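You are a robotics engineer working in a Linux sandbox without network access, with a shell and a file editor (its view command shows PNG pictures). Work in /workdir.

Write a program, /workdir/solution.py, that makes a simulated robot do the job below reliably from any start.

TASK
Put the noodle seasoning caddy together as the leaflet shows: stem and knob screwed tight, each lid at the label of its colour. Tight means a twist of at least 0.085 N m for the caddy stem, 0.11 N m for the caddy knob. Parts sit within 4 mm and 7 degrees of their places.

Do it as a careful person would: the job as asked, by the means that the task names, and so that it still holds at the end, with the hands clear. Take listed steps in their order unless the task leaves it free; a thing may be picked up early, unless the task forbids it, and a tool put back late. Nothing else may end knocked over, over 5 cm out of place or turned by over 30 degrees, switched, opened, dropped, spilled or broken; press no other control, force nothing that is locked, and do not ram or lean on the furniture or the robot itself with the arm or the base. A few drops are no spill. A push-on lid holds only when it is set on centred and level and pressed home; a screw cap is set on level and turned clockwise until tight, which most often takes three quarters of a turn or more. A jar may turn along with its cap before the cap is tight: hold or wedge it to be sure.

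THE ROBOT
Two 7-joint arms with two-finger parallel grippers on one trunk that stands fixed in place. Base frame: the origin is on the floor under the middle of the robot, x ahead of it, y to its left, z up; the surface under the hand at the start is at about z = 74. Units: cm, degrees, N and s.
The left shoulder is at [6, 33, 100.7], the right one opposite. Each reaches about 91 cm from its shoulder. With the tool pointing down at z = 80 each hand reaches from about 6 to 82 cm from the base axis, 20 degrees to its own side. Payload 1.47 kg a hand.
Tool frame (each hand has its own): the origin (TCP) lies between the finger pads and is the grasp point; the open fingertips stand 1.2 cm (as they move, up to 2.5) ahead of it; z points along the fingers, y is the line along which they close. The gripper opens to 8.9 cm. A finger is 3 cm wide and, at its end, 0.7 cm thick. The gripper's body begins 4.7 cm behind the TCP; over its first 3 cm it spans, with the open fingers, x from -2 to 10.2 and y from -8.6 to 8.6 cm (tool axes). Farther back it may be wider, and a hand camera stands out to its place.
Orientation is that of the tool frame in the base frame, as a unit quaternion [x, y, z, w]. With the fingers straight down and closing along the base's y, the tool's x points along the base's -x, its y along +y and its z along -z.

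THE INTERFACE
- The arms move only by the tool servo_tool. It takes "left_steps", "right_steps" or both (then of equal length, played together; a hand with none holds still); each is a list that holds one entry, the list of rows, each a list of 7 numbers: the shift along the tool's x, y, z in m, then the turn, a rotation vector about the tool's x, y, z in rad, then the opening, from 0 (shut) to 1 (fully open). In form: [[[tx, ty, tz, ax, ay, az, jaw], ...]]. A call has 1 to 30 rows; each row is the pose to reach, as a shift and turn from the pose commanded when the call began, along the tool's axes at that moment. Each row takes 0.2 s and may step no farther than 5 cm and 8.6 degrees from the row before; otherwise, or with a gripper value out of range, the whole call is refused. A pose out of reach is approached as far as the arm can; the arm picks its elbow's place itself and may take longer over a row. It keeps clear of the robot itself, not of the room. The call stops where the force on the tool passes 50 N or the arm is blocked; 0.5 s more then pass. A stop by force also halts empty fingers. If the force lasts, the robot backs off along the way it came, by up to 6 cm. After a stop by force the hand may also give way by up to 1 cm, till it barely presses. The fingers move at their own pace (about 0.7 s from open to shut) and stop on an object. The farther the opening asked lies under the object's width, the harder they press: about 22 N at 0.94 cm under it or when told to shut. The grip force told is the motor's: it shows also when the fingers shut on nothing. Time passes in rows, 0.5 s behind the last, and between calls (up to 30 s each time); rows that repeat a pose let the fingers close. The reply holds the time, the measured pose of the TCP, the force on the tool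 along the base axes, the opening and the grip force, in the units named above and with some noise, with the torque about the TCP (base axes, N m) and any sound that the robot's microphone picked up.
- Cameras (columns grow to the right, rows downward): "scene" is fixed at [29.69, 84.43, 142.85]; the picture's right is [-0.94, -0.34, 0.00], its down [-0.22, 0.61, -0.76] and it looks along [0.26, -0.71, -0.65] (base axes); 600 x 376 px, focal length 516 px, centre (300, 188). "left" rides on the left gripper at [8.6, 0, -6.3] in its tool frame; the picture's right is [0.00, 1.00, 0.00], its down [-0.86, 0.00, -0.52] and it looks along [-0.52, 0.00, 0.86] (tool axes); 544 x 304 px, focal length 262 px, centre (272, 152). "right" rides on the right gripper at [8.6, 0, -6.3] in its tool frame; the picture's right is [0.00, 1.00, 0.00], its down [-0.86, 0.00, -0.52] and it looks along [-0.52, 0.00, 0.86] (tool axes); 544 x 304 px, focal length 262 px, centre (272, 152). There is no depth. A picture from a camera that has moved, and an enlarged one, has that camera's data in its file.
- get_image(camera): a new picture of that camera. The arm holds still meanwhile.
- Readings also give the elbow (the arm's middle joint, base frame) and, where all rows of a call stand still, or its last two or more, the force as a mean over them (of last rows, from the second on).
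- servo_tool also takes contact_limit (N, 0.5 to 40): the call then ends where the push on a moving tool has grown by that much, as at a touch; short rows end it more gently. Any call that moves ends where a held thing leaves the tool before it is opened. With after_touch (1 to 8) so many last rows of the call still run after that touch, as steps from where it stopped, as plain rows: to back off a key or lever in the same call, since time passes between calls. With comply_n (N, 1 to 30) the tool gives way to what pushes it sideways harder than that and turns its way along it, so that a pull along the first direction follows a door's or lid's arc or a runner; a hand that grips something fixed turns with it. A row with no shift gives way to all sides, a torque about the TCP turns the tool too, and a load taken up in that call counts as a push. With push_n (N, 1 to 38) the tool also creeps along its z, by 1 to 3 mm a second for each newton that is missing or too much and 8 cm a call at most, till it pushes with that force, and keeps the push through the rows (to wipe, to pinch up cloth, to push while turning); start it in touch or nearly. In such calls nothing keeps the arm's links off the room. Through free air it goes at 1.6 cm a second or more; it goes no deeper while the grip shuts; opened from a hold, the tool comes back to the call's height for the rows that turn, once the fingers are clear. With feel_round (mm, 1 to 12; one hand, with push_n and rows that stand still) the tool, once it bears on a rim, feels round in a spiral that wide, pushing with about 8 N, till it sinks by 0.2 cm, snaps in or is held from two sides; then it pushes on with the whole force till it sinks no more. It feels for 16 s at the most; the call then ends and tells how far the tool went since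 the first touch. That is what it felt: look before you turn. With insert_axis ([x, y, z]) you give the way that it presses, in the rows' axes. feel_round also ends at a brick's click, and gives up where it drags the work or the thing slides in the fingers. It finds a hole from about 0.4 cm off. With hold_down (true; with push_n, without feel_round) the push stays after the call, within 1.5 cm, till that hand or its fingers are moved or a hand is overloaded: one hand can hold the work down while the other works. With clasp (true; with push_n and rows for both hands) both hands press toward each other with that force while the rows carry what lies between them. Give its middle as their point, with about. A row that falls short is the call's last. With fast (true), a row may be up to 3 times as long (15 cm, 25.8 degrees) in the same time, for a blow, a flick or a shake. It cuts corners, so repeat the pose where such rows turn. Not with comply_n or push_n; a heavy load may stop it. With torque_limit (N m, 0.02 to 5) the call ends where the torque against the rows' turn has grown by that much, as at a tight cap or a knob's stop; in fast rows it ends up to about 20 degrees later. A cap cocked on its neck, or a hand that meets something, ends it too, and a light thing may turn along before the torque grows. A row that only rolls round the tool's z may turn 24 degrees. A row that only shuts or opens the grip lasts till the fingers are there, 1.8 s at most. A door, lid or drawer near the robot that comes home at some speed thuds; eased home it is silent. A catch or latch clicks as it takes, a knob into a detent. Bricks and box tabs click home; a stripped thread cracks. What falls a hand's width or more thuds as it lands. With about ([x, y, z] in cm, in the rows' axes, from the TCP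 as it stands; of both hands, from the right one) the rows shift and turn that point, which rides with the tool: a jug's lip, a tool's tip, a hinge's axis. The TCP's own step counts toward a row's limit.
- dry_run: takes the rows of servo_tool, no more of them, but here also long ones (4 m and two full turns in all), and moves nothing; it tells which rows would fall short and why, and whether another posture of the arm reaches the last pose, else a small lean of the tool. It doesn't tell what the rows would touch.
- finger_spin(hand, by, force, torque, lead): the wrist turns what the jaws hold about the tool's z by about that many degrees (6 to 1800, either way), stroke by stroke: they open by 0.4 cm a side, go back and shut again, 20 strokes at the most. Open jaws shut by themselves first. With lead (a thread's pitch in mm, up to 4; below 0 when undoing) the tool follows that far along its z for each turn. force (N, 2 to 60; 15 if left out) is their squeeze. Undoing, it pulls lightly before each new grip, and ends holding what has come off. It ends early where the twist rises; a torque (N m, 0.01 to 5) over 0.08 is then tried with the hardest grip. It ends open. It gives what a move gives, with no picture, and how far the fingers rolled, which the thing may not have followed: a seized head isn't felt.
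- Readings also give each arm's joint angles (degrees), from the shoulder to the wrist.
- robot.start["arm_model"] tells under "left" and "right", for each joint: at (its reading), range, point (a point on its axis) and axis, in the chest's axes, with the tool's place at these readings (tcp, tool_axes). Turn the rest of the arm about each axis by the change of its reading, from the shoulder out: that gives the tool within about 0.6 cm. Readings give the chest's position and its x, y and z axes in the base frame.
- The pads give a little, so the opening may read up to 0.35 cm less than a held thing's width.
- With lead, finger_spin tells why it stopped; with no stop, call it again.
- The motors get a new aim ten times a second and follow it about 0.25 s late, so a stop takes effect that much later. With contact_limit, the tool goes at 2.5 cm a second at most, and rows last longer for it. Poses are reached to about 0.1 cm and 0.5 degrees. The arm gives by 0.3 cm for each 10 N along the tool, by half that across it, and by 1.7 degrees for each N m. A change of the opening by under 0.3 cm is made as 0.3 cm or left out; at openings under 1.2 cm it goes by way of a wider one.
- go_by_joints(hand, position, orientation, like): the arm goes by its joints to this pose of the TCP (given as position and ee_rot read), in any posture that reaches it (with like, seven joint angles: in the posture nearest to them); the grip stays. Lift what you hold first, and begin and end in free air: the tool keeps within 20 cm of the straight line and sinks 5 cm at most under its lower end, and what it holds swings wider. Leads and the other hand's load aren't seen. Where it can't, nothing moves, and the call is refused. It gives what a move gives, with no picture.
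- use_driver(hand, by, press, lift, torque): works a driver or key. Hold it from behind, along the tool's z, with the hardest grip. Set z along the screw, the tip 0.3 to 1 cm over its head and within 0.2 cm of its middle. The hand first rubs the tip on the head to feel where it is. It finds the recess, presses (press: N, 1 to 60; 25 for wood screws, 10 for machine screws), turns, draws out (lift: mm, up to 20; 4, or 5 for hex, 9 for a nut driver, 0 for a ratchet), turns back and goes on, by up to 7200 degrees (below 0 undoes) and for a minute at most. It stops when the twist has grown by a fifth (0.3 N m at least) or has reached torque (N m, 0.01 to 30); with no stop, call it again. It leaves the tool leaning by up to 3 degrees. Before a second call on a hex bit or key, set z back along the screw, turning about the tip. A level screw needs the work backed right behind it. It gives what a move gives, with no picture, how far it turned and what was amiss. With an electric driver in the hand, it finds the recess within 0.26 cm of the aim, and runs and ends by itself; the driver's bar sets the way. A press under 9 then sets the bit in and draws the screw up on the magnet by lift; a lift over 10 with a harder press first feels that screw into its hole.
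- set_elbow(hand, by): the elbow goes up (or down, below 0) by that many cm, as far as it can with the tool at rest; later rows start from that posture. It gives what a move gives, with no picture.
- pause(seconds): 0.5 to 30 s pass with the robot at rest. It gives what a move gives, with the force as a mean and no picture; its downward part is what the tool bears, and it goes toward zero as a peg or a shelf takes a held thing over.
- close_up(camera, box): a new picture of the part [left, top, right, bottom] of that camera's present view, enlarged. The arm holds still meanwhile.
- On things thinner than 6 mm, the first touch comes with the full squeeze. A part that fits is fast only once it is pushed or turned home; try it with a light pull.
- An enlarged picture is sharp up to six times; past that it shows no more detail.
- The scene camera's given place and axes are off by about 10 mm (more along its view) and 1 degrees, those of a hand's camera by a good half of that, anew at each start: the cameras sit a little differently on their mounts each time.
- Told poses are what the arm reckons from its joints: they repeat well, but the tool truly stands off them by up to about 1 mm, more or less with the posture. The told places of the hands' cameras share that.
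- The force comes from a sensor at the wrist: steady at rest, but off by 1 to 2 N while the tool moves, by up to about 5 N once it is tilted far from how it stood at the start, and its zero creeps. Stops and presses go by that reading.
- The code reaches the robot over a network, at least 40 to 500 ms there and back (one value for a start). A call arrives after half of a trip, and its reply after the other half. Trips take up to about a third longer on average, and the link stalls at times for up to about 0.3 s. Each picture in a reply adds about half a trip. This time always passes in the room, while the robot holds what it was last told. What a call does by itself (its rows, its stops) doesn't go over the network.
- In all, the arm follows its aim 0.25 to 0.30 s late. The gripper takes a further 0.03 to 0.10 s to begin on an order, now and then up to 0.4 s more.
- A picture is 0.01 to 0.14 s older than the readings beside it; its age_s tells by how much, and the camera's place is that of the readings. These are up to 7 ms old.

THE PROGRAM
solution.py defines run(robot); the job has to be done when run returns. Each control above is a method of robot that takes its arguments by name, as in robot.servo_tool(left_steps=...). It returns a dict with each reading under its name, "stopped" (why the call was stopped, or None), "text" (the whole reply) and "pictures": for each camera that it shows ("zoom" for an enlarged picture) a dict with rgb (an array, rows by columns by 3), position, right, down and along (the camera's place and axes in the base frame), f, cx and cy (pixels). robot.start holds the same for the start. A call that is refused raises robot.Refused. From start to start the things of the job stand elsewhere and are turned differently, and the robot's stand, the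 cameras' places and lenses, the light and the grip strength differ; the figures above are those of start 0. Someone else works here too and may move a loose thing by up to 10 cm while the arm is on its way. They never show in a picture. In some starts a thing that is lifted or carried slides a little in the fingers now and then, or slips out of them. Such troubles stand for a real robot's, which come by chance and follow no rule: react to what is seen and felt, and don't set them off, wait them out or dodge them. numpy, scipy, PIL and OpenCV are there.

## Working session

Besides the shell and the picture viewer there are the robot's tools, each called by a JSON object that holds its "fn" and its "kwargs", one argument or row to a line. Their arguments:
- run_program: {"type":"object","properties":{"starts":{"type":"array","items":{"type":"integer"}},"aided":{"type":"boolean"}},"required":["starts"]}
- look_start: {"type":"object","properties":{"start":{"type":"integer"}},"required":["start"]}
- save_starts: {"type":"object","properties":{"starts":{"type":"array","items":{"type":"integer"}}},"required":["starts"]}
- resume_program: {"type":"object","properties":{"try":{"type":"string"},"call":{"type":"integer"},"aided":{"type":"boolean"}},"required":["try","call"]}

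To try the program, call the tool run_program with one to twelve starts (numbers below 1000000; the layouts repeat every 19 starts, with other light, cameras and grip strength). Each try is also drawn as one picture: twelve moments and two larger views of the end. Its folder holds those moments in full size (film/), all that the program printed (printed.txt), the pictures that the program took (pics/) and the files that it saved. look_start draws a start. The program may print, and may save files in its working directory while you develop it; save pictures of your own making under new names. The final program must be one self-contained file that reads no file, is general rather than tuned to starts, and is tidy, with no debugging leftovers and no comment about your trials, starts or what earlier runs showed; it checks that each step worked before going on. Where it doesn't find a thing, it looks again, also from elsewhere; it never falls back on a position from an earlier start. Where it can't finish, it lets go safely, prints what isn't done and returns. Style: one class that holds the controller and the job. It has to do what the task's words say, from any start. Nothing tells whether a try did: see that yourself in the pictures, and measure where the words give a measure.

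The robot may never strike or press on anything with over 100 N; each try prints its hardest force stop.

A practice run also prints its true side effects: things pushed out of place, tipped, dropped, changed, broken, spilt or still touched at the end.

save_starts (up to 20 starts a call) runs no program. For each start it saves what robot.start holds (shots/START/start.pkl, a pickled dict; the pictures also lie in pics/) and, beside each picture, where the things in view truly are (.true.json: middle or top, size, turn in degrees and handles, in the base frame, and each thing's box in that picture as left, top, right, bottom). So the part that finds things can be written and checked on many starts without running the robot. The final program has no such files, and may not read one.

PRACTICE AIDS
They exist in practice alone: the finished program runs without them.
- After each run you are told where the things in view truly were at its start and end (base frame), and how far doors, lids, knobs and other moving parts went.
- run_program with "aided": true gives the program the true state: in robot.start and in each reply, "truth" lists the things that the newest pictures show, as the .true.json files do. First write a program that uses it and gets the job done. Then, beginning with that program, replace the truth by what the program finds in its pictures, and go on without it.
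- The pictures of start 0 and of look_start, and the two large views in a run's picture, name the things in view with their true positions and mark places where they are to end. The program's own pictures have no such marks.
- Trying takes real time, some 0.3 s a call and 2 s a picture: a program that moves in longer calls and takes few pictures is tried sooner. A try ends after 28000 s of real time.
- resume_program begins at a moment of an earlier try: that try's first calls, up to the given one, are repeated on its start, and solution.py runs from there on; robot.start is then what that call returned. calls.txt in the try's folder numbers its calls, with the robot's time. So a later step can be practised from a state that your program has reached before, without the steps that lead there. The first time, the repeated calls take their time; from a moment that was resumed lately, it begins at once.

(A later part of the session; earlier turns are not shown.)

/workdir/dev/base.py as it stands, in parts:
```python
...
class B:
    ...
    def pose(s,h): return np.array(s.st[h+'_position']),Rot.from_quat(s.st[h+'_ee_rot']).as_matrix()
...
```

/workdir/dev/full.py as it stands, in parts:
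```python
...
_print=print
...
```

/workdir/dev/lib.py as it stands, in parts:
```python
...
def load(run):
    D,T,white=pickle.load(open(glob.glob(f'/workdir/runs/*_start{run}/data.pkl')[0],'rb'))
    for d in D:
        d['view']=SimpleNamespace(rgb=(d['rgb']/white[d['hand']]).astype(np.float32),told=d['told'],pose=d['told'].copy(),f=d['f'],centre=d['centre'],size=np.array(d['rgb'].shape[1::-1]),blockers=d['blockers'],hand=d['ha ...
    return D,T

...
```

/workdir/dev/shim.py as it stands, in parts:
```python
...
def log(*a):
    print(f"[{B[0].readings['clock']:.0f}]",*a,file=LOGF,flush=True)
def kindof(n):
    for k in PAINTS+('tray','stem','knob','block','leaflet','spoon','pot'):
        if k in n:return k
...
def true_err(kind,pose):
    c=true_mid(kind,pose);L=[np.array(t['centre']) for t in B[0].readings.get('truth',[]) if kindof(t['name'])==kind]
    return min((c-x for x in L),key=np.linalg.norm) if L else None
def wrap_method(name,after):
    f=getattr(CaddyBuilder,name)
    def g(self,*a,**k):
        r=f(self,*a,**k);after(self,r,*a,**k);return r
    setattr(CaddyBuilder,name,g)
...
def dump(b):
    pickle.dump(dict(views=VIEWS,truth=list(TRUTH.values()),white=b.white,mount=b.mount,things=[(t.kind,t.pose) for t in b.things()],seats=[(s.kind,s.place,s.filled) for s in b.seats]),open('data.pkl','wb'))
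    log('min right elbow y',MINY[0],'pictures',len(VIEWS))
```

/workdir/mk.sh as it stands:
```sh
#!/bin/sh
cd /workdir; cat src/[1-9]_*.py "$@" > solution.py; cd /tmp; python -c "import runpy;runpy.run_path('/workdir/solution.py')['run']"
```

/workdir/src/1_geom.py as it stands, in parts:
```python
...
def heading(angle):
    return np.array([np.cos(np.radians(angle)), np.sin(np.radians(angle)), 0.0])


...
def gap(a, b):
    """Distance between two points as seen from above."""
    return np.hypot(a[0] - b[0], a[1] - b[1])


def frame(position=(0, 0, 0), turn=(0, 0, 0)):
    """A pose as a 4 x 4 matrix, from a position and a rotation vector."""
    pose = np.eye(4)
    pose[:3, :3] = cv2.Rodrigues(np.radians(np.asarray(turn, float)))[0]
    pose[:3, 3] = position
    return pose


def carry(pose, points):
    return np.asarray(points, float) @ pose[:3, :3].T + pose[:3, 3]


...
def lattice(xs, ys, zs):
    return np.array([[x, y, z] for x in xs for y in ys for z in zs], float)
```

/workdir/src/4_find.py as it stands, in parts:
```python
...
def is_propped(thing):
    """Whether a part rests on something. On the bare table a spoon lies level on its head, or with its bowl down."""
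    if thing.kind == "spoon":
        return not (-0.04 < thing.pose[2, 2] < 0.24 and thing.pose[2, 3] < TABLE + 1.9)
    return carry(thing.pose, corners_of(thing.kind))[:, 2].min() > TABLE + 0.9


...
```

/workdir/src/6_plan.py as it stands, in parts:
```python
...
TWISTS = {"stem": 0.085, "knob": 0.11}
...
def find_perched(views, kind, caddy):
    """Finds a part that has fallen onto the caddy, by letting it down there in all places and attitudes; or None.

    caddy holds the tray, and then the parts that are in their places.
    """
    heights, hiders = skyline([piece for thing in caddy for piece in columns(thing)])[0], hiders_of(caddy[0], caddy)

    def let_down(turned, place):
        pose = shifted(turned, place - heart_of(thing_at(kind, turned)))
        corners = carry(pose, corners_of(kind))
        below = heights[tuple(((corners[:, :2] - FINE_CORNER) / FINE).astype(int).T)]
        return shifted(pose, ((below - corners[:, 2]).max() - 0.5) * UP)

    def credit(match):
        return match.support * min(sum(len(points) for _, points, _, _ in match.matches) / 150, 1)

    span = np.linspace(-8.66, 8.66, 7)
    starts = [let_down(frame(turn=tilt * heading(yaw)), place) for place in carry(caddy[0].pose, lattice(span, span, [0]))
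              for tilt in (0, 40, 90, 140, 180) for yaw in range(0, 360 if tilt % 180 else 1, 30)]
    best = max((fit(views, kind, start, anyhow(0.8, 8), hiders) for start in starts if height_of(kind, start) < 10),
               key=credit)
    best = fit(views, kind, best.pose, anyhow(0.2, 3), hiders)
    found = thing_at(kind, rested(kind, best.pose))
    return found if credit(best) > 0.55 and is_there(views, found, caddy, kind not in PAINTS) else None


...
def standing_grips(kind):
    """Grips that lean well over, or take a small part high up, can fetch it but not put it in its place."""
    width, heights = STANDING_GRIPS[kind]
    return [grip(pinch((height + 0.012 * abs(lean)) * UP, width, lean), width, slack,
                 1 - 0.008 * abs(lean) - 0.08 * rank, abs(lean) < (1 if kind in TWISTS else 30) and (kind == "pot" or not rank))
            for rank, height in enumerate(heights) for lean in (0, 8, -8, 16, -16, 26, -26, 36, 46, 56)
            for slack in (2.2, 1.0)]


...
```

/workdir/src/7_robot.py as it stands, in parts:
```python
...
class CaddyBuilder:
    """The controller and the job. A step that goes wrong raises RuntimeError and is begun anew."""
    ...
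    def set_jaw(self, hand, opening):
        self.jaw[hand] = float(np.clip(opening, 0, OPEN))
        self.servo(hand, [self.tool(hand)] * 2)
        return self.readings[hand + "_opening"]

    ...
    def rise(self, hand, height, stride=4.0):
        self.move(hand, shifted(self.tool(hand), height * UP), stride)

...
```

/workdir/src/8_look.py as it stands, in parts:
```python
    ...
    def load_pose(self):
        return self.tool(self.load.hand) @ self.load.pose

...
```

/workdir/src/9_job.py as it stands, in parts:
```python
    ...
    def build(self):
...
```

```bash
cd /workdir && python - <<'E'
import sys; sys.path.insert(0,'dev')
def sub(f,a,b):
    s=open(f).read(); assert s.count(a)==1,(f,a,s.count(a)); open(f,'w').write(s.replace(a,b))
sub('src/6_plan.py','''    span = np.linspace(-8.66, 8.66, 7)
    starts = [let_down(frame(turn=tilt * heading(yaw)), place) for place in carry(caddy[0].pose, lattice(span, span, [0]))
''','''    places = carry(caddy[0].pose, lattice(*[np.linspace(-8.66, 8.66, 7)] * 2, [0]))
    starts = [let_down(frame(turn=tilt * heading(yaw)), place) for place in places
''')
sub('src/6_plan.py','''                 1 - 0.008 * abs(lean) - 0.08 * rank, abs(lean) < (1 if kind in TWISTS else 30) and (kind == "pot" or not rank))
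''','''                 1 - 0.008 * abs(lean) - 0.08 * rank,
                 abs(lean) < (1 if kind in TWISTS else 30) and (kind == "pot" or not rank))
''')
E
awk 'length>120{print FILENAME": "FNR}' src/*; cat dev/shim.py dev/full.py; cat dev/an.py
```

```text
# ---- dev shim
import pickle,time,traceback
np.set_printoptions(precision=2,suppress=True,linewidth=200)
LOGF=open('log.txt','w');TRUTH={};VIEWS=[];B=[None]
def log(*a):
    print(f"[{B[0].readings['clock']:.0f}]",*a,file=LOGF,flush=True)
def kindof(n):
    for k in PAINTS+('tray','stem','knob','block','leaflet','spoon','pot'):
        if k in n:return k
def true_mid(kind,pose):
    return carry(pose,{'spoon':(0,0,-2.45),'leaflet':(9.65,0,13.3),'tray':(0,0,1.5),'block':(0,0,3.9),'stem':(0,0,6.25),'knob':(0,0,1.7),'pot':(0,0,3.4)}.get(kind,(0,0,.8)))
def true_err(kind,pose):
    c=true_mid(kind,pose);L=[np.array(t['centre']) for t in B[0].readings.get('truth',[]) if kindof(t['name'])==kind]
    return min((c-x for x in L),key=np.linalg.norm) if L else None
def wrap_method(name,after):
    f=getattr(CaddyBuilder,name)
    def g(self,*a,**k):
        r=f(self,*a,**k);after(self,r,*a,**k);return r
    setattr(CaddyBuilder,name,g)
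MINY=[0]
def _call(self,r,control,**k):
    MINY[0]=min(MINY[0],self.readings['right_elbow'][1] if self.readings['clock']>12 else 0)
    odd=[l for l in r['text'].split('\n') if 'leant' in l or ('out of reach' in l and control!='set_elbow') or 'sound' in l or 'heard' in l]
    if (r.get('stopped') and 'as much as was asked' not in r['stopped'] and 'sank' not in r['stopped']) or odd: log('  call',control,r.get('stopped'),odd)
    for t in r.get('truth',[]):TRUTH[t['name'],tuple(t['centre'])]=t
wrap_method('call',_call)
def _look(self,v,hand,*a):
    VIEWS.append(dict(hand=hand,rgb=np.round(v.rgb*self.white[hand]).astype(np.uint8),told=v.told,pose=v.pose,f=v.f,centre=v.centre,blockers=v.blockers,tool=self.tool(hand),clock=self.readings['clock'],zoom=bool(a),truth=self.readings.get('truth'),
       things=[(t.kind,t.pose.copy()) for t in self.things()],load=self.load and (self.load.kind,self.load.pose.copy())));v.n=len(VIEWS)-1
wrap_method('look',_look)
_fit=fit;LAST=[None];ALL=[]
def fit(*a,**k):
    LAST[0]=_fit(*a,**k);ALL.append(LAST[0]);del ALL[:-60];return LAST[0]
wrap_method('refit',lambda self,r,thing,views,shift:log('  refit',thing.kind,[views.n],r,f'{LAST[0].support:.2f}',thing.pose[:3,3],'err',true_err(thing.kind,thing.pose)))
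wrap_method('recognise',lambda self,r,views:log('recognise',[v.n for v in views][::7],'missing',r,' '.join(f"{t.kind}({t.pose[0,3]:.0f},{t.pose[1,3]:.0f})" for t in self.things() if not hasattr(t,'filled'))))
wrap_method('find_tray',lambda self,r,views:log('  tray',[v.n for v in views][::7],r,f'{max([f.support for f in ALL[-4:] if self.tray and f.pose is self.tray.pose]+[0]):.2f}',self.tray and (self.tray.pose[:2,3],round(bearing(self.tray.pose[:3,0]),1),true_err('tray',self.tray.pose))))
wrap_method('feels_open',lambda self,r,p:log('PRINT feels_open',r))
wrap_method('route',lambda self,r,*a:len(r)>(4 if a[0]=='left' else 6) and log('detour',r[-1]))
wrap_method('calibrate',lambda self,r,h:log('mount',h,self.mount[h][:3,3],Rotation.from_matrix(self.mount[h][:3,:3]).as_rotvec(degrees=True)))
def dump(b):
    pickle.dump(dict(views=VIEWS,truth=list(TRUTH.values()),white=b.white,mount=b.mount,things=[(t.kind,t.pose) for t in b.things()],seats=[(s.kind,s.place,s.filled) for s in b.seats]),open('data.pkl','wb'))
    log('min right elbow y',MINY[0],'pictures',len(VIEWS))
def pre_method(name,before):
    f=getattr(CaddyBuilder,name)
    def g(self,*a,**k):
        before(self,*a,**k);return f(self,*a,**k)
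    setattr(CaddyBuilder,name,g)
def _plan(self,p):
    g=p.thing.pose@p.side@p.way.pose;y,l=yaw_and_lean(g)
    log('PLAN',p.thing.kind,stance_of(p.thing)[:4],p.thing.pose[:2,3],p.hand,'SEAT' if p.seat else 'SHIFT',p.goal[:2,3],f'worth {p.worth:.2f} w {p.way.width} open {p.way.opening:.1f} z {g[2,3]:.1f} yaw {y:.0f} lean',l.round(),'call',NC[0])
NC=[0]
def _count(self,*a,**k):NC[0]+=1
pre_method('call',_count)
pre_method('carry_out',_plan)
SUP=[0]
def _sl(self):self._old=self.load.pose.copy();ALL.clear()
pre_method('see_load',_sl)
def _sl2(self,r):
    SUP[0]=([f.support for f in ALL if np.allclose(f.pose,self.load_pose())]+[0])[0]
    d=self.load.pose[:3,3]-self._old[:3,3];log('  load',len(VIEWS)-1,f'{SUP[0]:.2f} d',d,'tilt',round(angle_between(self.load.pose[:3,2],self._old[:3,2]),1),'w',self.readings[self.load.hand+'_opening'],'err',true_err(self.load.kind,self.load_pose()))
wrap_method('see_load',_sl2)
wrap_method('feel_down',lambda self,r,h,*a,**k:self.load and log('  down',r,self.load_pose()[:3,3],self.readings[h+'_ft_force']))
wrap_method('press',lambda self,r,h,*a,**k:log('  press',a,k,self.load_pose()[:3,3] if self.load else self.tool(h)[:3,3],self.readings[h+'_ft_force']))
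wrap_method('wiggle_in',lambda self,r,h:log('  wiggle',self.readings['stopped'],self.load_pose()[:3,3] if self.load else self.tool(h)[:3,3],self.readings[h+'_ft_force']))
wrap_method('inspect',lambda self,r,t:log('  inspect',t.kind,len(VIEWS)-1,stance_of(t),t.pose[:3,3],'axis',t.pose[:3,2],f'{IDS[0].support:.2f}','err',true_err(t.kind,t.pose)))
_id=identify;IDS=[None]
def identify(*a):
    IDS[0]=_id(*a);return IDS[0]
def _ph(self,r,h,seat):
    log('  home',round(carry(self.tool(h),finger_points(0))[:,2].min()-85.3,2),self.readings[h+'_ft_force'])
wrap_method('push_home',_ph)
_c=CaddyBuilder.call
def _cc(self,c,**k):
    l=self.load
    try:return _c(self,c,**k)
    except RuntimeError:
        log('DROP',l.kind,f"after {self.readings['clock']-GT[0]:.1f}s",'from',l.origin[:3,3],'at',(self.tool(l.hand)@l.pose)[:3,3],'open',self.readings[l.hand+'_opening'],self.readings['stopped'],[x for x in self.readings['text'].split('\n') if 'thud' in x]);raise
CaddyBuilder.call=_cc
wrap_method('twist',lambda self,r,h,n:log('  twist',round(r,3),self.tool(h)[:3,3]))
wrap_method('call',lambda self,r,c,**k:c=='finger_spin' and log('  spin',r.get('fingers rolled'),self.tool(k['hand'])[:3,3]))
wrap_method('review_seats',lambda self,r,v:self.seats and log('  seats',''.join('-fD'[int(s.filled)+int(s.done)] for s in self.seats)))
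pre_method('return_to',lambda self,s:log('PRINT return_to',s.kind))
_t=CaddyBuilder.take;GT=[0]
def _tt(self,p):
    r=_t(self,p);GT[0]=self.readings['clock'];return r
CaddyBuilder.take=_tt
def _el(self,r,c,**k):
    if self.readings['right_elbow'][1]<-39.5 and self.readings['clock']>12 and c not in('get_image','close_up'):
        t=self.tool('right');y,l=yaw_and_lean(t);a=posture('right',t)
        log('  ELBOW',c,np.array(self.readings['right_elbow']),'model',a.elbow,'tool',t[:3,3],round(y),l.round(),f'bend {a.bend:.0f}',np.array(self.readings['right_joint angles']))
wrap_method('call',_el)
def _sj(self,r,h,o):
    if o==0 and not self.load and r>0.1:log('  shut',r,self.tool(h)[:3,3],self.readings[h+'_ft_force'])
    if o==0 and not self.load and LP[0] is not None and LP[0].way.width==2.8:
        log('  endgrip',r,len(VIEWS));self.look(h,middle_of(LP[0].thing),4.5)
LP=[None]
pre_method('carry_out',lambda self,p:LP.__setitem__(0,p))
wrap_method('set_jaw',_sj)
_print=print
def print(*a,**k):
    if 'file' not in k: log('PRINT',*a)
    _print(*a,**k)
def run(robot):
    b=B[0]=CaddyBuilder(robot)
    try: b.build()
    except Exception: log(traceback.format_exc());_print('CRASH')
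    dump(b)
import sys,re,glob
import numpy as np
for f in sorted(sum([glob.glob(f'/workdir/runs/{a}*/log.txt') for a in sys.argv[1:]],[])):
    print('==',f.split('/')[-2]);tw=[];hm=[];wg=0;mn=[]
    for l in open(f):
        l=l.rstrip();m=re.search(r'err \[([^\]]*)\]',l);e=np.array(m.group(1).split(),float) if m else np.zeros(3)
        if ' twist ' in l and 'call' not in l:tw.append(l.split()[2]);continue
        if '  home' in l:hm.append(l.split()[2]);continue
        if 'wiggle' in l:wg+=1;continue
        if ' mount ' in l:continue
        if 'finger_spin the twist' in l:continue
        s=re.search(r'(?:load \d+|True|\]) (\d\.\d\d) ',l);s=float(s.group(1)) if s and ('load' in l or 'refit' in l or 'inspect' in l) else 1
        w=re.search(r'worth (\S+)',l)
        if any(k in l for k in('PRINT','DROP','  call ','] False','SHIFTX','Error','File','check')) and not('PLAN' in l and 'SHIFT' not in l) or np.linalg.norm(e)>0.42 or s<0.55 or w and float(w.group(1))<0.3 or 'missing [\'' in l:print(' ',re.sub(' +',' ',l)[:170])
    print('  twists',*tw,'homes',*hm,'wiggles',wg)
```

```bash
cd /workdir && cat src/7_robot.py src/4_find.py
```

```text
# ---------------------------------------------------------------- the job

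class CaddyBuilder:
    """The controller and the job. A step that goes wrong raises RuntimeError and is begun anew."""

    def __init__(self, robot):
        self.robot = robot
        self.readings = dict(robot.start)
        self.jaw = dict.fromkeys(HANDS, OPEN)
        self.mount = {hand: np.eye(4) for hand in HANDS}
        self.white = {hand: table_colour(robot.start["pictures"][hand]["rgb"]) for hand in HANDS}
        self.calibrated = False
        self.parked = set()
        self.tray = None
        self.loose = []
        self.seats = []
        self.beyond_parts = None
        self.load = None
        self.block_slid = False
        self.setbacks = 0
        self.refuted = []
        self.tried = {hand: [] for hand in HANDS}

    # ---- controls

    def call(self, control, **arguments):
        reply = getattr(self.robot, control)(**arguments)
        self.readings.update(reply)
        load = self.load
        if load and ("left the tool" in (reply.get("stopped") or "")
                     or self.readings[load.hand + "_opening"] < load.way.width - 1.0):
            self.load = None
            raise RuntimeError(f"the {name_of(load.kind)} has left the fingers")
        return reply

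    def tool(self, hand):
        pose = frame(self.readings[hand + "_position"])
        pose[:3, :3] = Rotation.from_quat(self.readings[hand + "_ee_rot"]).as_matrix()
        return pose

    def servo(self, hand, poses, **limits):
        """Plays these poses as rows, and gives the reason if the call is stopped."""
        steps = np.linalg.inv(self.tool(hand)) @ np.array(poses)
        rows = np.column_stack([steps[:, :3, 3] / 100, Rotation.from_matrix(steps[:, :3, :3]).as_rotvec(),
                                np.full(len(steps), self.jaw[hand] / OPEN)])
        self.parked.discard(hand)
        return self.call("servo_tool", **{hand + "_steps": [rows.tolist()]}, **limits)["stopped"]

    def set_jaw(self, hand, opening):
        self.jaw[hand] = float(np.clip(opening, 0, OPEN))
        self.servo(hand, [self.tool(hand)] * 2)
        return self.readings[hand + "_opening"]

    def stations(self, hand, goal):
        """The tool's pose and the goal as rows of x, y, z, yaw and lean, the yaw unwound for the wrist."""
        roll = MIRROR[hand] * self.readings[hand + "_joint angles"][6]
        rows = []
        for pose in (self.tool(hand), goal):
            yaw, lean = yaw_and_lean(pose)
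            arm = posture(hand, pose)
            stays = not rows or abs(wrap(yaw - rows[0][3])) < 12
            unwound = bearing(arm.outward) + (roll if stays else arm.roll)
            rows.append([*pose[:3, 3], unwound + wrap(yaw - unwound), *lean])
        return np.array(rows)

    def follow(self, hand, start, end, stride=4.0, **limits):
        """Goes straight from one station to another, starting and ending gently."""
        step = end - start
        length = max(np.linalg.norm(step[:3]) / stride, (abs(step[3]) + np.linalg.norm(step[4:])) / 8)
        calls = int(length / 23) + 1
        share = np.linspace(0, 1, int(1.25 * length / calls) + 2)[1:]
        share -= 0.2 * np.sin(2 * np.pi * share) / (2 * np.pi)
        for index in range(calls):
            stopped = self.servo(hand, station_poses(hand, start + np.outer((index + share) / calls, step)), **limits)
            if stopped:
                return stopped
        return None

    def move(self, hand, goal, stride=4.0):
        stopped = self.follow(hand, *self.stations(hand, goal), stride)
        if stopped:
            raise RuntimeError(f"the {hand} hand was {stopped}")

    def rise(self, hand, height, stride=4.0):
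        self.move(hand, shifted(self.tool(hand), height * UP), stride)

    def settle(self, hand, goal, point=(0, 0, 0)):
        """Moves to a pose nearby, till a point that rides with the tool is exactly in its place."""
        for _ in range(3):
            self.move(hand, goal, 2.0)
            if np.linalg.norm(carry(self.tool(hand), point) - carry(goal, point)) < 0.05:
                return

    def feel_down(self, hand, depth, stride=0.2, force=4.0):
        """Lowers the tool that far at most. Tells whether it touched something."""
        goal = shifted(self.tool(hand), -depth * UP)
        return bool(self.follow(hand, *self.stations(hand, goal), stride, contact_limit=force))

    def press(self, hand, force):
        """Pushes straight down with that force, whichever way the tool leans."""
        if angle_between(self.tool(hand)[:3, 2], -UP) < 10:
            self.servo(hand, [self.tool(hand)] * 5, push_n=force)
        else:
            self.feel_down(hand, 0.8, 0.06, force - 2)

    def wiggle_in(self, hand):
        """Feels round under a light push till what bears on an edge sinks in."""
        tool = self.tool(hand)
        self.servo(hand, [tool] * 5, push_n=8, feel_round=3, insert_axis=(-tool[2, :3]).tolist())

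    def jump(self, hand, goal):
        """Goes by the joints, high over the table, and ends with the elbow up."""
        if self.tool(hand)[2, 3] < HIGH - 1:
            self.rise(hand, HIGH - self.tool(hand)[2, 3])
        arm = posture(hand, goal)
        like = [-MIRROR[hand] * bearing(arm.outward), 10, 0, 100, 0, 70, MIRROR[hand] * arm.roll]
        self.parked.discard(hand)
        stopped = self.call("go_by_joints", hand=hand, position=goal[:3, 3].tolist(), like=np.array(like).tolist(),
                            orientation=Rotation.from_matrix(goal[:3, :3]).as_quat().tolist())["stopped"]
        if stopped:
            raise RuntimeError(f"the {hand} hand was {stopped}")

    def park(self, hand):
        if hand not in self.parked:
            self.jump(hand, PARKS[hand])
            self.set_jaw(hand, 2.0)
            self.parked.add(hand)

    def raise_elbow(self, hand):
        """An elbow that has drifted sideways could meet a wall, and cramps the wrist."""
        elbow = self.readings[hand + "_elbow"] - SHOULDER[hand]
        if abs(np.cross(posture(hand, self.tool(hand)).outward, elbow)[2]) > (3 if hand == "right" else 5):
            self.call("set_elbow", hand=hand, by=15)

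    def route(self, hand, goal, fingers):
        """Stations that lead up as far as is needed to clear everything, across, and down to the goal.

        Where the straight way is barred at any height, they swing out over the middle of the table.
        The right hand gets more of them, so that its elbow is set before it has drifted far.
        """
        sky, (start, end) = self.room(hand, slack=2.0), self.stations(hand, goal)
        among_things = np.where(sky < 190, sky, TABLE)
        vias = [np.r_[(start + end)[:3] / 2, start[3:] + turned * (end - start)[3:]] for turned in (0.5, 0, 1)]
        for via in vias:
            via[:2] += 12 * unit((55, 5) - via[:2])
        for stops in ([start, end], *([start, via, end] for via in vias)):
            for level in np.arange(min(start[2], end[2]), 120, 1.5):
                raised = np.maximum(stops, np.where(np.arange(6) == 2, level, -np.inf))
                poses = station_poses(hand, np.vstack(np.linspace(raised[:-1], raised[1:], 50)))
                room = hand_clearance(hand, poses, fingers, sky, slack=1.5)
                if self.load:
                    cargo = np.vstack(solids_of(self.load.kind, self.load.pose))
                    room = np.minimum(room, clearance(among_things, carry_all(poses, cargo) - 0.8 * UP))
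                if room.min() == MARGINS[-1]:
                    legs = np.linspace(raised[:-1], raised[1:], 3 if hand == "right" else 1, endpoint=False, axis=1)
                    return [start, *legs.reshape(-1, 6), raised[-1], end]
        raise RuntimeError(f"the {hand} hand has no free way")

    def travel(self, hand, goal, opening=None):
        """Goes by a free route to the goal, and comes down to it with that opening."""
        self.park(OTHER[hand])
        self.tried[hand].append(goal)
        now = self.readings[hand + "_opening"]
        stops = self.route(hand, goal, finger_points(now, now if opening is None else opening))
        for start, end in zip(stops, stops[1:]):
            if end is stops[-1] and opening is not None and abs(opening - now) > 0.2:
                self.set_jaw(hand, opening)
            if abs(end - start).max() > 0.05:
                gently = (start is stops[0] or end is stops[-1]) and min(start[2], end[2]) < 100
                stopped = self.follow(hand, start, end, 1.0 if gently else 4.0)
                if stopped:
                    raise RuntimeError(f"the {hand} hand was {stopped}")
                self.raise_elbow(hand)
        if angle_between(self.tool(hand)[:3, 0], goal[:3, 0]) > 3 or gap(self.tool(hand)[:, 3], goal[:, 3]) > 1:
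            raise RuntimeError(f"the {hand} hand fell short")
        self.tried[hand].pop()

    def rate(self, hand, poses, fingers, sky):
        """The merits of tool poses, halved for each time that much the same has been tried before."""
        return merits(hand, poses, fingers, sky) * 0.5 ** repeats(poses, self.tried[hand])

    def look(self, hand, at=None, radius=None):
        """A picture from the hand's camera, enlarged round a point if one is given."""
        tool = self.tool(hand)
        blockers = [carry(tool, solid) for solid in finger_solids(self.readings[hand + "_opening"])]
        if at is None:
            picture = self.call("get_image", camera=hand)["pictures"][hand]
        else:
            wide = self.robot.start["pictures"][hand]
            x, y, z = carry(np.linalg.inv(tool @ LENS @ self.mount[hand]), at)
            size = np.array(wide["rgb"].shape[1::-1])
            half = size / 2 * np.clip(2 * radius * wide["f"] / z / size[1], 1 / 6, 1)
            middle = np.clip(wide["f"] * np.array([x, y]) / z + (wide["cx"], wide["cy"]), half, size - half)
            box = np.r_[middle - half, middle + half].round().astype(int).tolist()
            picture = self.call("close_up", camera=hand, box=box)["pictures"]["zoom"]
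        return make_view(picture, hand, self.white[hand], self.mount[hand], blockers)

# ---------------------------------------------------------------- finding things on the table

PLAINEST = ("tray", "leaflet", "block", *PAINTS, "pot", "knob", "spoon", "stem")
PERCHING = ("stem", "knob", "pot", *PAINTS)  # the parts that can be found on the caddy if they fall onto it
CELL, CORNER, CELLS = 0.3, np.array([15.0, -48.0]), (280, 420)
LABEL_SPOTS = lattice((-3, -1, 1, 3), (-0.6, 0.6), [0])


def spots(radii, heights, middle=(0, 0, 0)):
    return np.vstack([circle(radius, z, int(4 + 3 * radius)) for radius in radii for z in heights]) + middle


def border(half_x, half_y, z):
    along = np.linspace(-1, 1, 7)
    return np.vstack([lattice(half_x * along, (-half_y, half_y), [z]), lattice((-half_x, half_x), half_y * along, [z])])


# For each kind: the turns to try, and points round its foot with a colour that speaks for or against it.
PROBES = {
    "tray": (range(0, 180, 3), [
        ("wood", 0.6, np.vstack([spots([1], [0], ring) for ring in RINGS] + [lattice([-8.2, 0, 8.2], [-6, 6], [1.6])])),
        ("paint", 0.5, np.vstack([label + LABEL_SPOTS for label in LABELS])),
        ("wood", -0.3, border(9.6, 10.4, 1.6))]),
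    "block": (range(0, 180, 4), [
        ("wood", 1.0, np.vstack([border(8.4, 2.4, z) for z in (1, 7.5)])),
        ("wood", -0.5, border(10, 4, 7.5))]),
    "leaflet": (range(-45, 46, 2), [
        ("ink", 0.5, carry(LEAFLET_FACE, lattice((2, 4, 6, 8, 9.6), (-19, -16.6, -14, -11.6), [0]))),
        ("ink", 0.5, carry(LEAFLET_FACE, lattice((4.5, 16.5), (-17, -14, -7, -4, 4, 7, 14, 17), [0]))),
        ("ink", -1.0, carry(LEAFLET_FACE, lattice((0.3, 12.5), np.linspace(-20, 20, 9), [0]))),
        ("ink", -0.5, carry(LEAFLET_FACE, lattice((2, 8, 9.6), (-9, -1.5, 1.5, 9, 11.5, 19.5), [0])))]),
    "pot": ([0], [("glass", 1.0, spots((1, 2.3), (1, 3.5, 6.3))), ("glass", -0.5, spots([5], [3.5]))]),
    "stem": ([0], [("contrast", 1.0, spots([0.3], range(1, 12, 2))), ("contrast", -0.7, spots([2.5], (3, 9)))]),
    "lying stem": (range(0, 360, 4), [
        ("contrast", 0.8, np.vstack([lattice(range(-11, 1), [0], [1.2]), lattice([-0.2], (-1, 1), [1.4])])),
        ("contrast", -0.8, np.vstack([lattice(range(-11, 1, 2), (-2.4, 2.4), [1]), lattice((-15, 2.5), [0], [1])]))]),
    "knob": ([0], [("wood", 1.0, spots((0.7, 1.5), [2.2])), ("wood", -0.7, spots([2.8], [2.2]))]),
    "spoon": (range(0, 360, 6), [
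        ("wood", 0.8, spots([0.7], [1.4], (-0.8, 0, 0))),
        ("wood", -0.5, spots([2.4], [1.4], (-0.8, 0, 0))),
        ("contrast", 0.5, np.array([(x, 0, 0.9 if x < 4 else 0.3) for x in (1.5, 2.3, 3.1, 3.9, 4.7, 5.5, 6, 6.4)])),
        ("contrast", -0.3, lattice((3, 4.5), (-1.2, 1.2), [0.9]))]),
    **{paint: ([0], [(paint, 1.0, spots((1.5, 2.3), [1.6])), (paint, -0.7, spots([3.8], [1.6]))]) for paint in PAINTS},
}


def caddy_probes(seats):
    """Probes for a tray whose labels are known, and which these parts may partly hide."""
    lids = [seat for seat in seats if seat.kind in PAINTS]
    return range(0, 360, 3), [
        ("wood", 0.3, lattice([-8.2, 0, 8.2], [-6, 0, 6], [TRAY_TOP])), PROBES["tray"][1][-1],
        *((lid.kind, 0.2, label + LABEL_SPOTS) for lid, label in zip(lids, LABELS)),
        *((lid.kind, 0.2, carry(lid.place, spots([2], [LID_HEIGHT]))) for lid in lids if lid.filled)]


def colour_map(view, colour):
    """The likeness of a whole picture. Bare metal is told by its contrast with what lies round it."""
    if colour not in view.maps:
        if colour == "contrast":
            grey = view.rgb.mean(axis=2)
            wide, narrow = (np.ones((2 * int(view.f / share) + 1,) * 2, np.uint8) for share in (24, 200))
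            ground = cv2.morphologyEx(cv2.medianBlur(grey, 5), cv2.MORPH_CLOSE, wide)
            darker = 1 - cv2.morphologyEx(grey, cv2.MORPH_OPEN, narrow) / (ground + 0.01)
            view.maps[colour] = ramp(darker, 0.07, 0.25) * likeness("metal", view.rgb)
        elif colour == "paint":
            view.maps[colour] = np.max([colour_map(view, paint) for paint in PAINTS], axis=0)
        else:
            view.maps[colour] = likeness(colour, view.rgb)
    return view.maps[colour]


def plan_view(view, image, height):
    """What a picture shows of the level plane at that height over the table, cell by cell."""
    grid = np.array([[0, CELL, CORNER[0]], [CELL, 0, CORNER[1]], [0, 0, TABLE + height], [0, 0, 1]])
    lens = np.array([[view.f, 0, view.centre[0]], [0, view.f, view.centre[1]], [0, 0, 1]])
    return cv2.warpPerspective(image.astype(np.float32), lens @ np.linalg.inv(view.pose)[:3] @ grid, CELLS[::-1],
                               flags=cv2.INTER_LINEAR | cv2.WARP_INVERSE_MAP)


def candidates(views, yaws, probes, explained=(), doubt=0):
    """The scores and places (x, y, yaw) that suit the probes best, leaving out the explained solids.

    doubt is taken off the scores, cell by cell.
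    """
    free = [cover(view, [*view.blockers, *explained], view.f / 130) == 0 for view in views]
    planes, pad = {}, 90
    for colour, _, points in probes:
        for height in set(points[:, 2].round(1)):
            seen = sum(plan_view(view, mask, height) for view, mask in zip(views, free))
            shown = sum(plan_view(view, mask * colour_map(view, colour), height) for view, mask in zip(views, free))
            planes[colour, height] = np.pad(shown / (seen + 0.7), pad)
    best, turn = np.full(CELLS, -1, np.float32), np.zeros(CELLS)
    for yaw in yaws:
        score = np.zeros(CELLS, np.float32)
        for colour, weight, points in probes:
            starts = pad + np.round(carry(frame(turn=yaw * UP), points)[:, :2] / CELL).astype(int)
            score += weight / len(points) * sum(planes[colour, height][row:, column:][:CELLS[0], :CELLS[1]]
                                                for (row, column), height in zip(starts, points[:, 2].round(1)))
        turn[score > best] = yaw
        best = np.maximum(best, score)
    best -= doubt
    found = []
    for _ in range(4):
        row, column = np.unravel_index(best.argmax(), CELLS)
        found.append((best[row, column], (*CORNER + CELL * np.array([row, column]), turn[row, column])))
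        cv2.circle(best, (int(column), int(row)), 6, -1, -1)
    return found


def outside(places):
    """How far each cell lies outside the area that these places span."""
    away = np.ones(CELLS, np.uint8)
    cv2.fillConvexPoly(away, cv2.convexHull(((np.array(places)[:, :2] - CORNER) / CELL)[:, ::-1].astype(np.int32)), 0)
    return CELL * cv2.distanceTransform(away, cv2.DIST_L2, 5)


def unlikely(things):
    """For each cell, how unlikely a small part is there: far from all these things, or inside a big one."""
    corners = {id(thing): np.vstack(solids_of(thing.kind, thing.pose)) for thing in things}
    inside = [outside(corners[id(thing)]) < 1.2 for thing in things if thing.kind in ("leaflet", "block")]
    return 0.6 * ramp(outside(np.vstack(list(corners.values()))), 8, 30) + sum(inside)


def thing_at(kind, pose, moved=False):
    """checked: it is known for sure how the thing stands or lies. moved: the robot has set it down there."""
    return SimpleNamespace(kind=kind, pose=pose, checked=False, moved=moved)


def hiders_of(thing, things):
    return [solid for other in things if other is not thing for solid in solids_of(other.kind, other.pose)]


def middle_of(thing):
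    corners = np.vstack(solids_of(thing.kind, thing.pose))
    return (corners.min(axis=0) + corners.max(axis=0)) / 2


def pieces_of(thing):
    """The middles of a thing's pieces."""
    return np.array([solid.mean(axis=0) for solid in solids_of(thing.kind, thing.pose)])


def bulk_of(kind):
    """The colour and the corners of a thing's biggest piece."""
    return max(SHAPES[kind].solids, key=lambda piece: np.ptp(piece[1], axis=0).prod())


def heart_of(thing):
    return carry(thing.pose, bulk_of(thing.kind)[1].mean(axis=0))


def is_propped(thing):
    """Whether a part rests on something. On the bare table a spoon lies level on its head, or with its bowl down."""
    if thing.kind == "spoon":
        return not (-0.04 < thing.pose[2, 2] < 0.24 and thing.pose[2, 3] < TABLE + 1.9)
    return carry(thing.pose, corners_of(thing.kind))[:, 2].min() > TABLE + 0.9


def is_there(views, thing, things, unseen):
    """Whether a thing's colour shows at its place. unseen is the answer if no view can tell."""
    colour, solid = bulk_of(thing.kind)
    faint = colour in ("metal", "paper") or colour == "glass" and is_propped(thing)
    corners, hiders, shares = carry(thing.pose, solid), hiders_of(thing, things), []
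    for view in views:
        if not faint and in_picture(view, project(view, corners)).all():
            whole, tops = cover(view, [corners]) > 0, hidden_under(view, thing.kind, thing.pose, hiders)
            shown = whole & (tops < corners[:, 2].mean())
            if shown.sum() > 0.6 * whole.sum():
                shares.append(colour_map(view, colour)[shown].mean())
    return np.mean(shares) > (0.1 if colour == "glass" else 0.22) if shares else unseen


def sliding(thing, shift):
    """How a thing may have moved on the table. The turn of a round part that stands doesn't show."""
    turn = {"tray": 5, "block": 4, "leaflet": 2}.get(thing.kind, 10 * (stance_of(thing) == "lying"))
    return on_table(shift, turn * shift)


def find_all(views, kinds, known, refuted, exact, upset):
    """Finds one thing for each of the kinds, the plainest first, so that each explains its part of the views.

    refuted holds earlier finds that a close look didn't bear out. exact: the cameras have been measured.
    upset: parts may have fallen over.
    """
    found = []
    for kind in sorted(kinds, key=PLAINEST.index):
        explained = hiders_of(None, known + found)
        doubt = unlikely(known + found) if kind in ("knob", "stem", "spoon") else 0
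        doubt += sum(outside(solids_of("tray", thing.pose)[0]) == 0
                     for thing in known if thing.kind == "tray" and kind in PERCHING)
        doubt += sum(0.3 * (outside([thing.pose[:3, 3]]) < 3) for thing in refuted if thing.kind == kind)
        sought = [(kind, STANCES.get(kind, ["standing"])[0])] + [("lying stem", "lying")] * (upset and kind == "stem")
        guesses = [(score, thing_at(kind, resting_pose(kind, stance, *place))) for name, stance in sought
                   for score, place in candidates(views, *PROBES[name], explained, doubt)]
        least = max(0.2, 0.65 * max(score for score, _ in guesses))
        fits = [(score, fit(views, kind, guess.pose, sliding(guess, 0.4), explained))
                for score, guess in guesses if score > least]
        score, best = max(fits, key=lambda pair: pair[0] * (pair[1].support + 0.1), default=(0, None))
        if best and (best.support > 0.3 or not exact or upset and kind in STANCES):
            found.append(thing_at(kind, best.pose))
    return found


def height_of(kind, pose):
    """How far the lowest point of a part's biggest piece is above the table."""
    return carry(pose, bulk_of(kind)[1])[:, 2].min() - TABLE


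def rested(kind, pose):
    """A round part's pose kept out of the table, and with its x on top if it lies."""
    pose, axis = pose.copy(), pose[:3, 2]
    if stance_of(thing_at(kind, pose)) == "lying":
        pose[:3, 1] = unit(np.cross(axis, UP))
        pose[:3, 0] = np.cross(pose[:3, 1], axis)
    return shifted(pose, max(-height_of(kind, pose), 0) * UP)


def best_fit(fits):
    return max(fits, key=lambda match: match.support)


def brought_to(thing, turned):
    """The pose in which a part, turned so, touches the table where it is thought to be."""
    shift = heart_of(thing) - heart_of(thing_at(thing.kind, turned))
    return shifted(turned, (*shift[:2], -height_of(thing.kind, turned)))


def identify(views, thing, hiders):
    """Finds how a part rests by trying all its stances round its rough place. It may be propped up by something.

    A pot looks much the same from both ends, so it is taken to be the way round that it was thought to be.
    """
    kind, fits = thing.kind, []

    def loosely(pose):
        return fit(views, kind, fit(views, kind, pose, anyhow(0.5, 6), hiders).pose, anyhow(0.2, 3), hiders)

    for stance in STANCES[kind]:
        for yaw in range(0, 360, 15 if kind == "spoon" else 30) if stance == "lying" else [0]:
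            guess = thing_at(kind, resting_pose(kind, stance, yaw=yaw))
            guess.pose = shifted(guess.pose, (heart_of(thing) - heart_of(guess)) * (1, 1, 0))
            fits.append(fit(views, kind, guess.pose, sliding(guess, 0.45 if kind == "spoon" else 0.9), hiders))
    flat = thing_at(kind, best_fit(fits).pose)
    result = fit(views, kind, flat.pose, sliding(flat, 0.15), hiders)
    if kind == "spoon":
        tilting = np.vstack([sliding(flat, 0.25), [0, 0, 0.06, 0, 0, 0], [0, 0, 0, *3 * flat.pose[:3, 1]]])
        starts = [result.pose @ frame(turn=(0, -tilt, 0)) for tilt in (0, 8, 15, 22, 29)]
        propped = best_fit(fit(views, kind, shifted(start, -height_of(kind, start) * UP), tilting, hiders)
                           for start in starts)
        propped = fit(views, kind, propped.pose, tilting / 2, hiders)
        if abs(propped.pose[2, 2] - result.pose[2, 2]) > 0.08 or propped.support > result.support + 0.1:
            result = propped
    free = loosely(result.pose)
    if free.support < 0.65:
        starts = [brought_to(thing, frame(turn=tilt * heading(yaw)))
                  for tilt in range(30, 180, 30) for yaw in range(0, 360, 30)]
        askew = best_fit(fit(views, kind, start, anyhow(0.8, 8), hiders) for start in starts)
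        free = best_fit([free, loosely(askew.pose)])
    if free.support > result.support + 0.15:
        result = free
    if kind == "pot" and result.pose[:3, 2] @ thing.pose[:3, 2] < 0:
        result.pose = result.pose @ turned_over(kind)
    result.pose = rested(kind, result.pose)
    return result


def fit_held(views, kind, pose, tool):
    """Finds how a part sits in the fingers. It may have slid down or swivelled, if that suits the views better."""
    axes, pinched = tool[:3, :3].T, carry(tool, (0, 0, 1.5))
    slides, turns = np.hstack([axes * [[0.2], [0.08], [0.2]], 0 * axes]), axes * [[0.6], [2.5], [0.6]]
    swivels = np.hstack([np.cross(np.radians(turns), pose[:3, 3] - pinched), turns])
    usual = np.vstack([np.r_[0.2 * pose[:3, 2], 0, 0, 0], slides[1], swivels]) if kind == "spoon" else slides

    def credit(match):
        sideways = gap(carry(match.pose @ np.linalg.inv(pose), pinched), pinched)
        return match.proof - 0.5 * max(sideways - 0.3, 0)

    result = fit(views, kind, pose, usual)
    for rough, lead in ((usual, 0.02), (3 * np.array([slides[0], slides[2], swivels[1]]), 0.15)):
        starts = [fit(views, kind, shifted(pose, -depth * UP), rough).pose for depth in (0, 0.5, 1.0, 1.5, 2.0)]
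        other = max((fit(views, kind, start, usual) for start in starts), key=credit)
        if credit(other) > credit(result) + lead:
            result = other
    if kind == "stem" and result.pose[2, 3] > pose[2, 3]:  # its height shows badly, and it can't have slid up
        result = fit(views, kind, pose, slides[:2])
    return result


def label_colours(views, tray):
    """The paint of the label beside each ring."""
    votes = np.zeros((len(LABELS), len(PAINTS)))
    for view in views:
        for index, label in enumerate(LABELS):
            pixels = project(view, carry(tray, label + lattice(np.linspace(-3, 3, 15), (-0.5, 0, 0.5), [0])))
            if in_picture(view, pixels).all():
                columns, rows = pixels.round().astype(int).T
                votes[index] += [colour_map(view, paint)[rows, columns].mean() for paint in PAINTS]
    return [PAINTS[index] for index in linear_sum_assignment(votes, maximize=True)[1]]


def camera_mount(views, things, others):
    """How a hand's camera really sits, from views of the same things from many sides; None if they disagree.

    The other unknowns are the things' height and places, and by how much the tool stands off its told
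    poses: by one tilt in all views, and by a little in each. All are counted in their usual sizes.
    """
    sizes = np.r_[[0.55] * 6, 0.03, 0.3, 0.3, [3, 3, 5] * len(things), ([0.04] * 3 + [0.15] * 3) * len(views)]

    def misses(amounts):
        mount, height, tilt, moves, errors = np.split(amounts * sizes, np.cumsum([6, 1, 2, 3 * len(things)]))
        poses = [shifted(thing.pose, (x, y, *height)) @ frame(turn=turn * UP)
                 for thing, (x, y, turn) in zip(things, moves.reshape(-1, 3))]
        result = [amounts]
        for view, error, found in zip(views, errors.reshape(-1, 6), matches):
            tcp = (view.told @ np.linalg.inv(LENS))[:3, 3]
            camera = shifted(view.told, -tcp) @ frame(mount[:3], mount[3:])
            camera = frame(tcp + error[:3], error[3:] + (*tilt, 0)) @ camera
            pixels = np.concatenate([[], *(dot(project(view, carry(poses[index], points), camera) - seen, normals)[:, 0]
                                           for index, _, points, normals, seen in found)])
            result.append(pixels * np.sqrt(200 / max(len(pixels), 200)))
        return np.concatenate(result)

    amounts, mount = 0 * sizes, np.eye(4)
    for shift in (1.0, 0.3):
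        matches = [[] for _ in views]
        for view, found in zip(views, matches):
            view.pose = view.told @ mount
            for index, thing in enumerate(things):
                hiders = hiders_of(thing, others)
                rough = fit([view], thing.kind, thing.pose, on_table(shift, 2 * (thing.kind == "tray")), hiders)
                fine = fit([view], thing.kind, rough.pose, anyhow(0.3, 1), hiders)
                found += [(index, *match) for match in fine.matches if fine.support > 0.5]
        amounts = least_squares(misses, amounts, loss="soft_l1", f_scale=1.5, ftol=1e-5).x
        mount = frame(*np.split((amounts * sizes)[:6], 2))
    errors = amounts[len(amounts) - 6 * len(views):].reshape(-1, 6)
    agreeing = sum(bool(found) and abs(error).max() < 4 for found, error in zip(matches, errors))
    return mount if agreeing >= max(len(views) - 1, 5) else None
```

```bash
cd /workdir && cat > dev/provoke.py <<'E'


# ---- dev: lets parts go over the caddy
class Enough(Exception):pass
PROV=dict(on=False,n=0,rng=None,first=None,at=None)
FIRSTS=[2,3,4,5,1,2,3,4,5,6,7,2,3,4,5,8,1,4,5]
_aim=CaddyBuilder.aim;_servo=CaddyBuilder.servo
def ndone(self):return sum(s.done for s in self.seats)
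def aim(self,seat,lift):
    PROV['on']=ndone(self)>=PROV['first'] and PROV['n']<2 and ndone(self)!=PROV['at'] and seat.kind!='spoon'
    PROV['R']=PROV['rng'].uniform(3,11);PROV['h']=PROV['rng'].uniform(0,8)
    PROV['seat']=seat;PROV['lift']=lift
    try:return _aim(self,seat,lift)
    finally:PROV['on']=False
def servo(self,hand,poses,**k):
    if PROV['on'] and self.load:
        P=np.array(poses);L=P@self.load.pose;s=PROV['seat'].pose
        hit=[i for i,l in enumerate(L) if gap(l[:,3],self.tray.pose[:,3])<PROV['R'] or gap(l[:,3],s[:,3])<0.5 and l[2,3]<s[2,3]+PROV['lift']+2.7+PROV['h']]
        if hit:
            PROV['on']=False;PROV['n']+=1;PROV['at']=ndone(self);i=hit[0];load=self.load
            _servo(self,hand,P[:i+1],**k);log('PRINT PROVOKED',load.kind,'at',self.load_pose()[:3,3],'tray',self.tray.pose[:2,3])
            self.load=None;self.set_jaw(hand,load.way.width+1.5);self.rise(hand,3)
            raise RuntimeError('provoked drop')
    return _servo(self,hand,poses,**k)
CaddyBuilder.aim=aim;CaddyBuilder.servo=servo
def _sc(self,r,kinds):
    log('PRINT search_caddy',kinds,len(VIEWS)-4,[(t.kind,t.pose[:3,3],t.pose[:3,2],true_err(t.kind,t.pose)) for t in self.loose if t.kind in kinds and is_propped(t)])
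wrap_method('search_caddy',_sc)
def _sv(self,r):
    if self.seats and PROV['n']:log('PRINT  on caddy',[(t['name'],t['centre'],t['tilt']) for t in self.readings['truth'] if kindof(t['name']) not in('tray','spoon') and gap(t['centre'],self.tray.pose[:,3])<14 and t['tilt']>3])
wrap_method('survey',_sv)
_os=CaddyBuilder.open_seats
def open_seats(self):
    if PROV['n']>=2 and ndone(self)>PROV['at']:raise Enough
    return _os(self)
CaddyBuilder.open_seats=open_seats
_att=CaddyBuilder.attempt
def attempt(self,*a):
    if self.setbacks-PROV['n']>=6:raise Enough
    return _att(self,*a)
CaddyBuilder.attempt=attempt
def run(robot):
    b=B[0]=CaddyBuilder(robot)
    seed=int(abs(np.array(robot.start['pictures']['scene']['position'])).sum()*1000)
    PROV['rng']=np.random.default_rng(seed)
    PROV['first']=FIRSTS[seed%len(FIRSTS)];log('PRINT first',PROV['first'])
    try: b.build()
    except Enough: _print('enough',ndone(b))
    except Exception: log(traceback.format_exc());_print('CRASH')
    dump(b)
E
./mk.sh dev/shim.py dev/full.py dev/provoke.py
```

```text
(no output)
```

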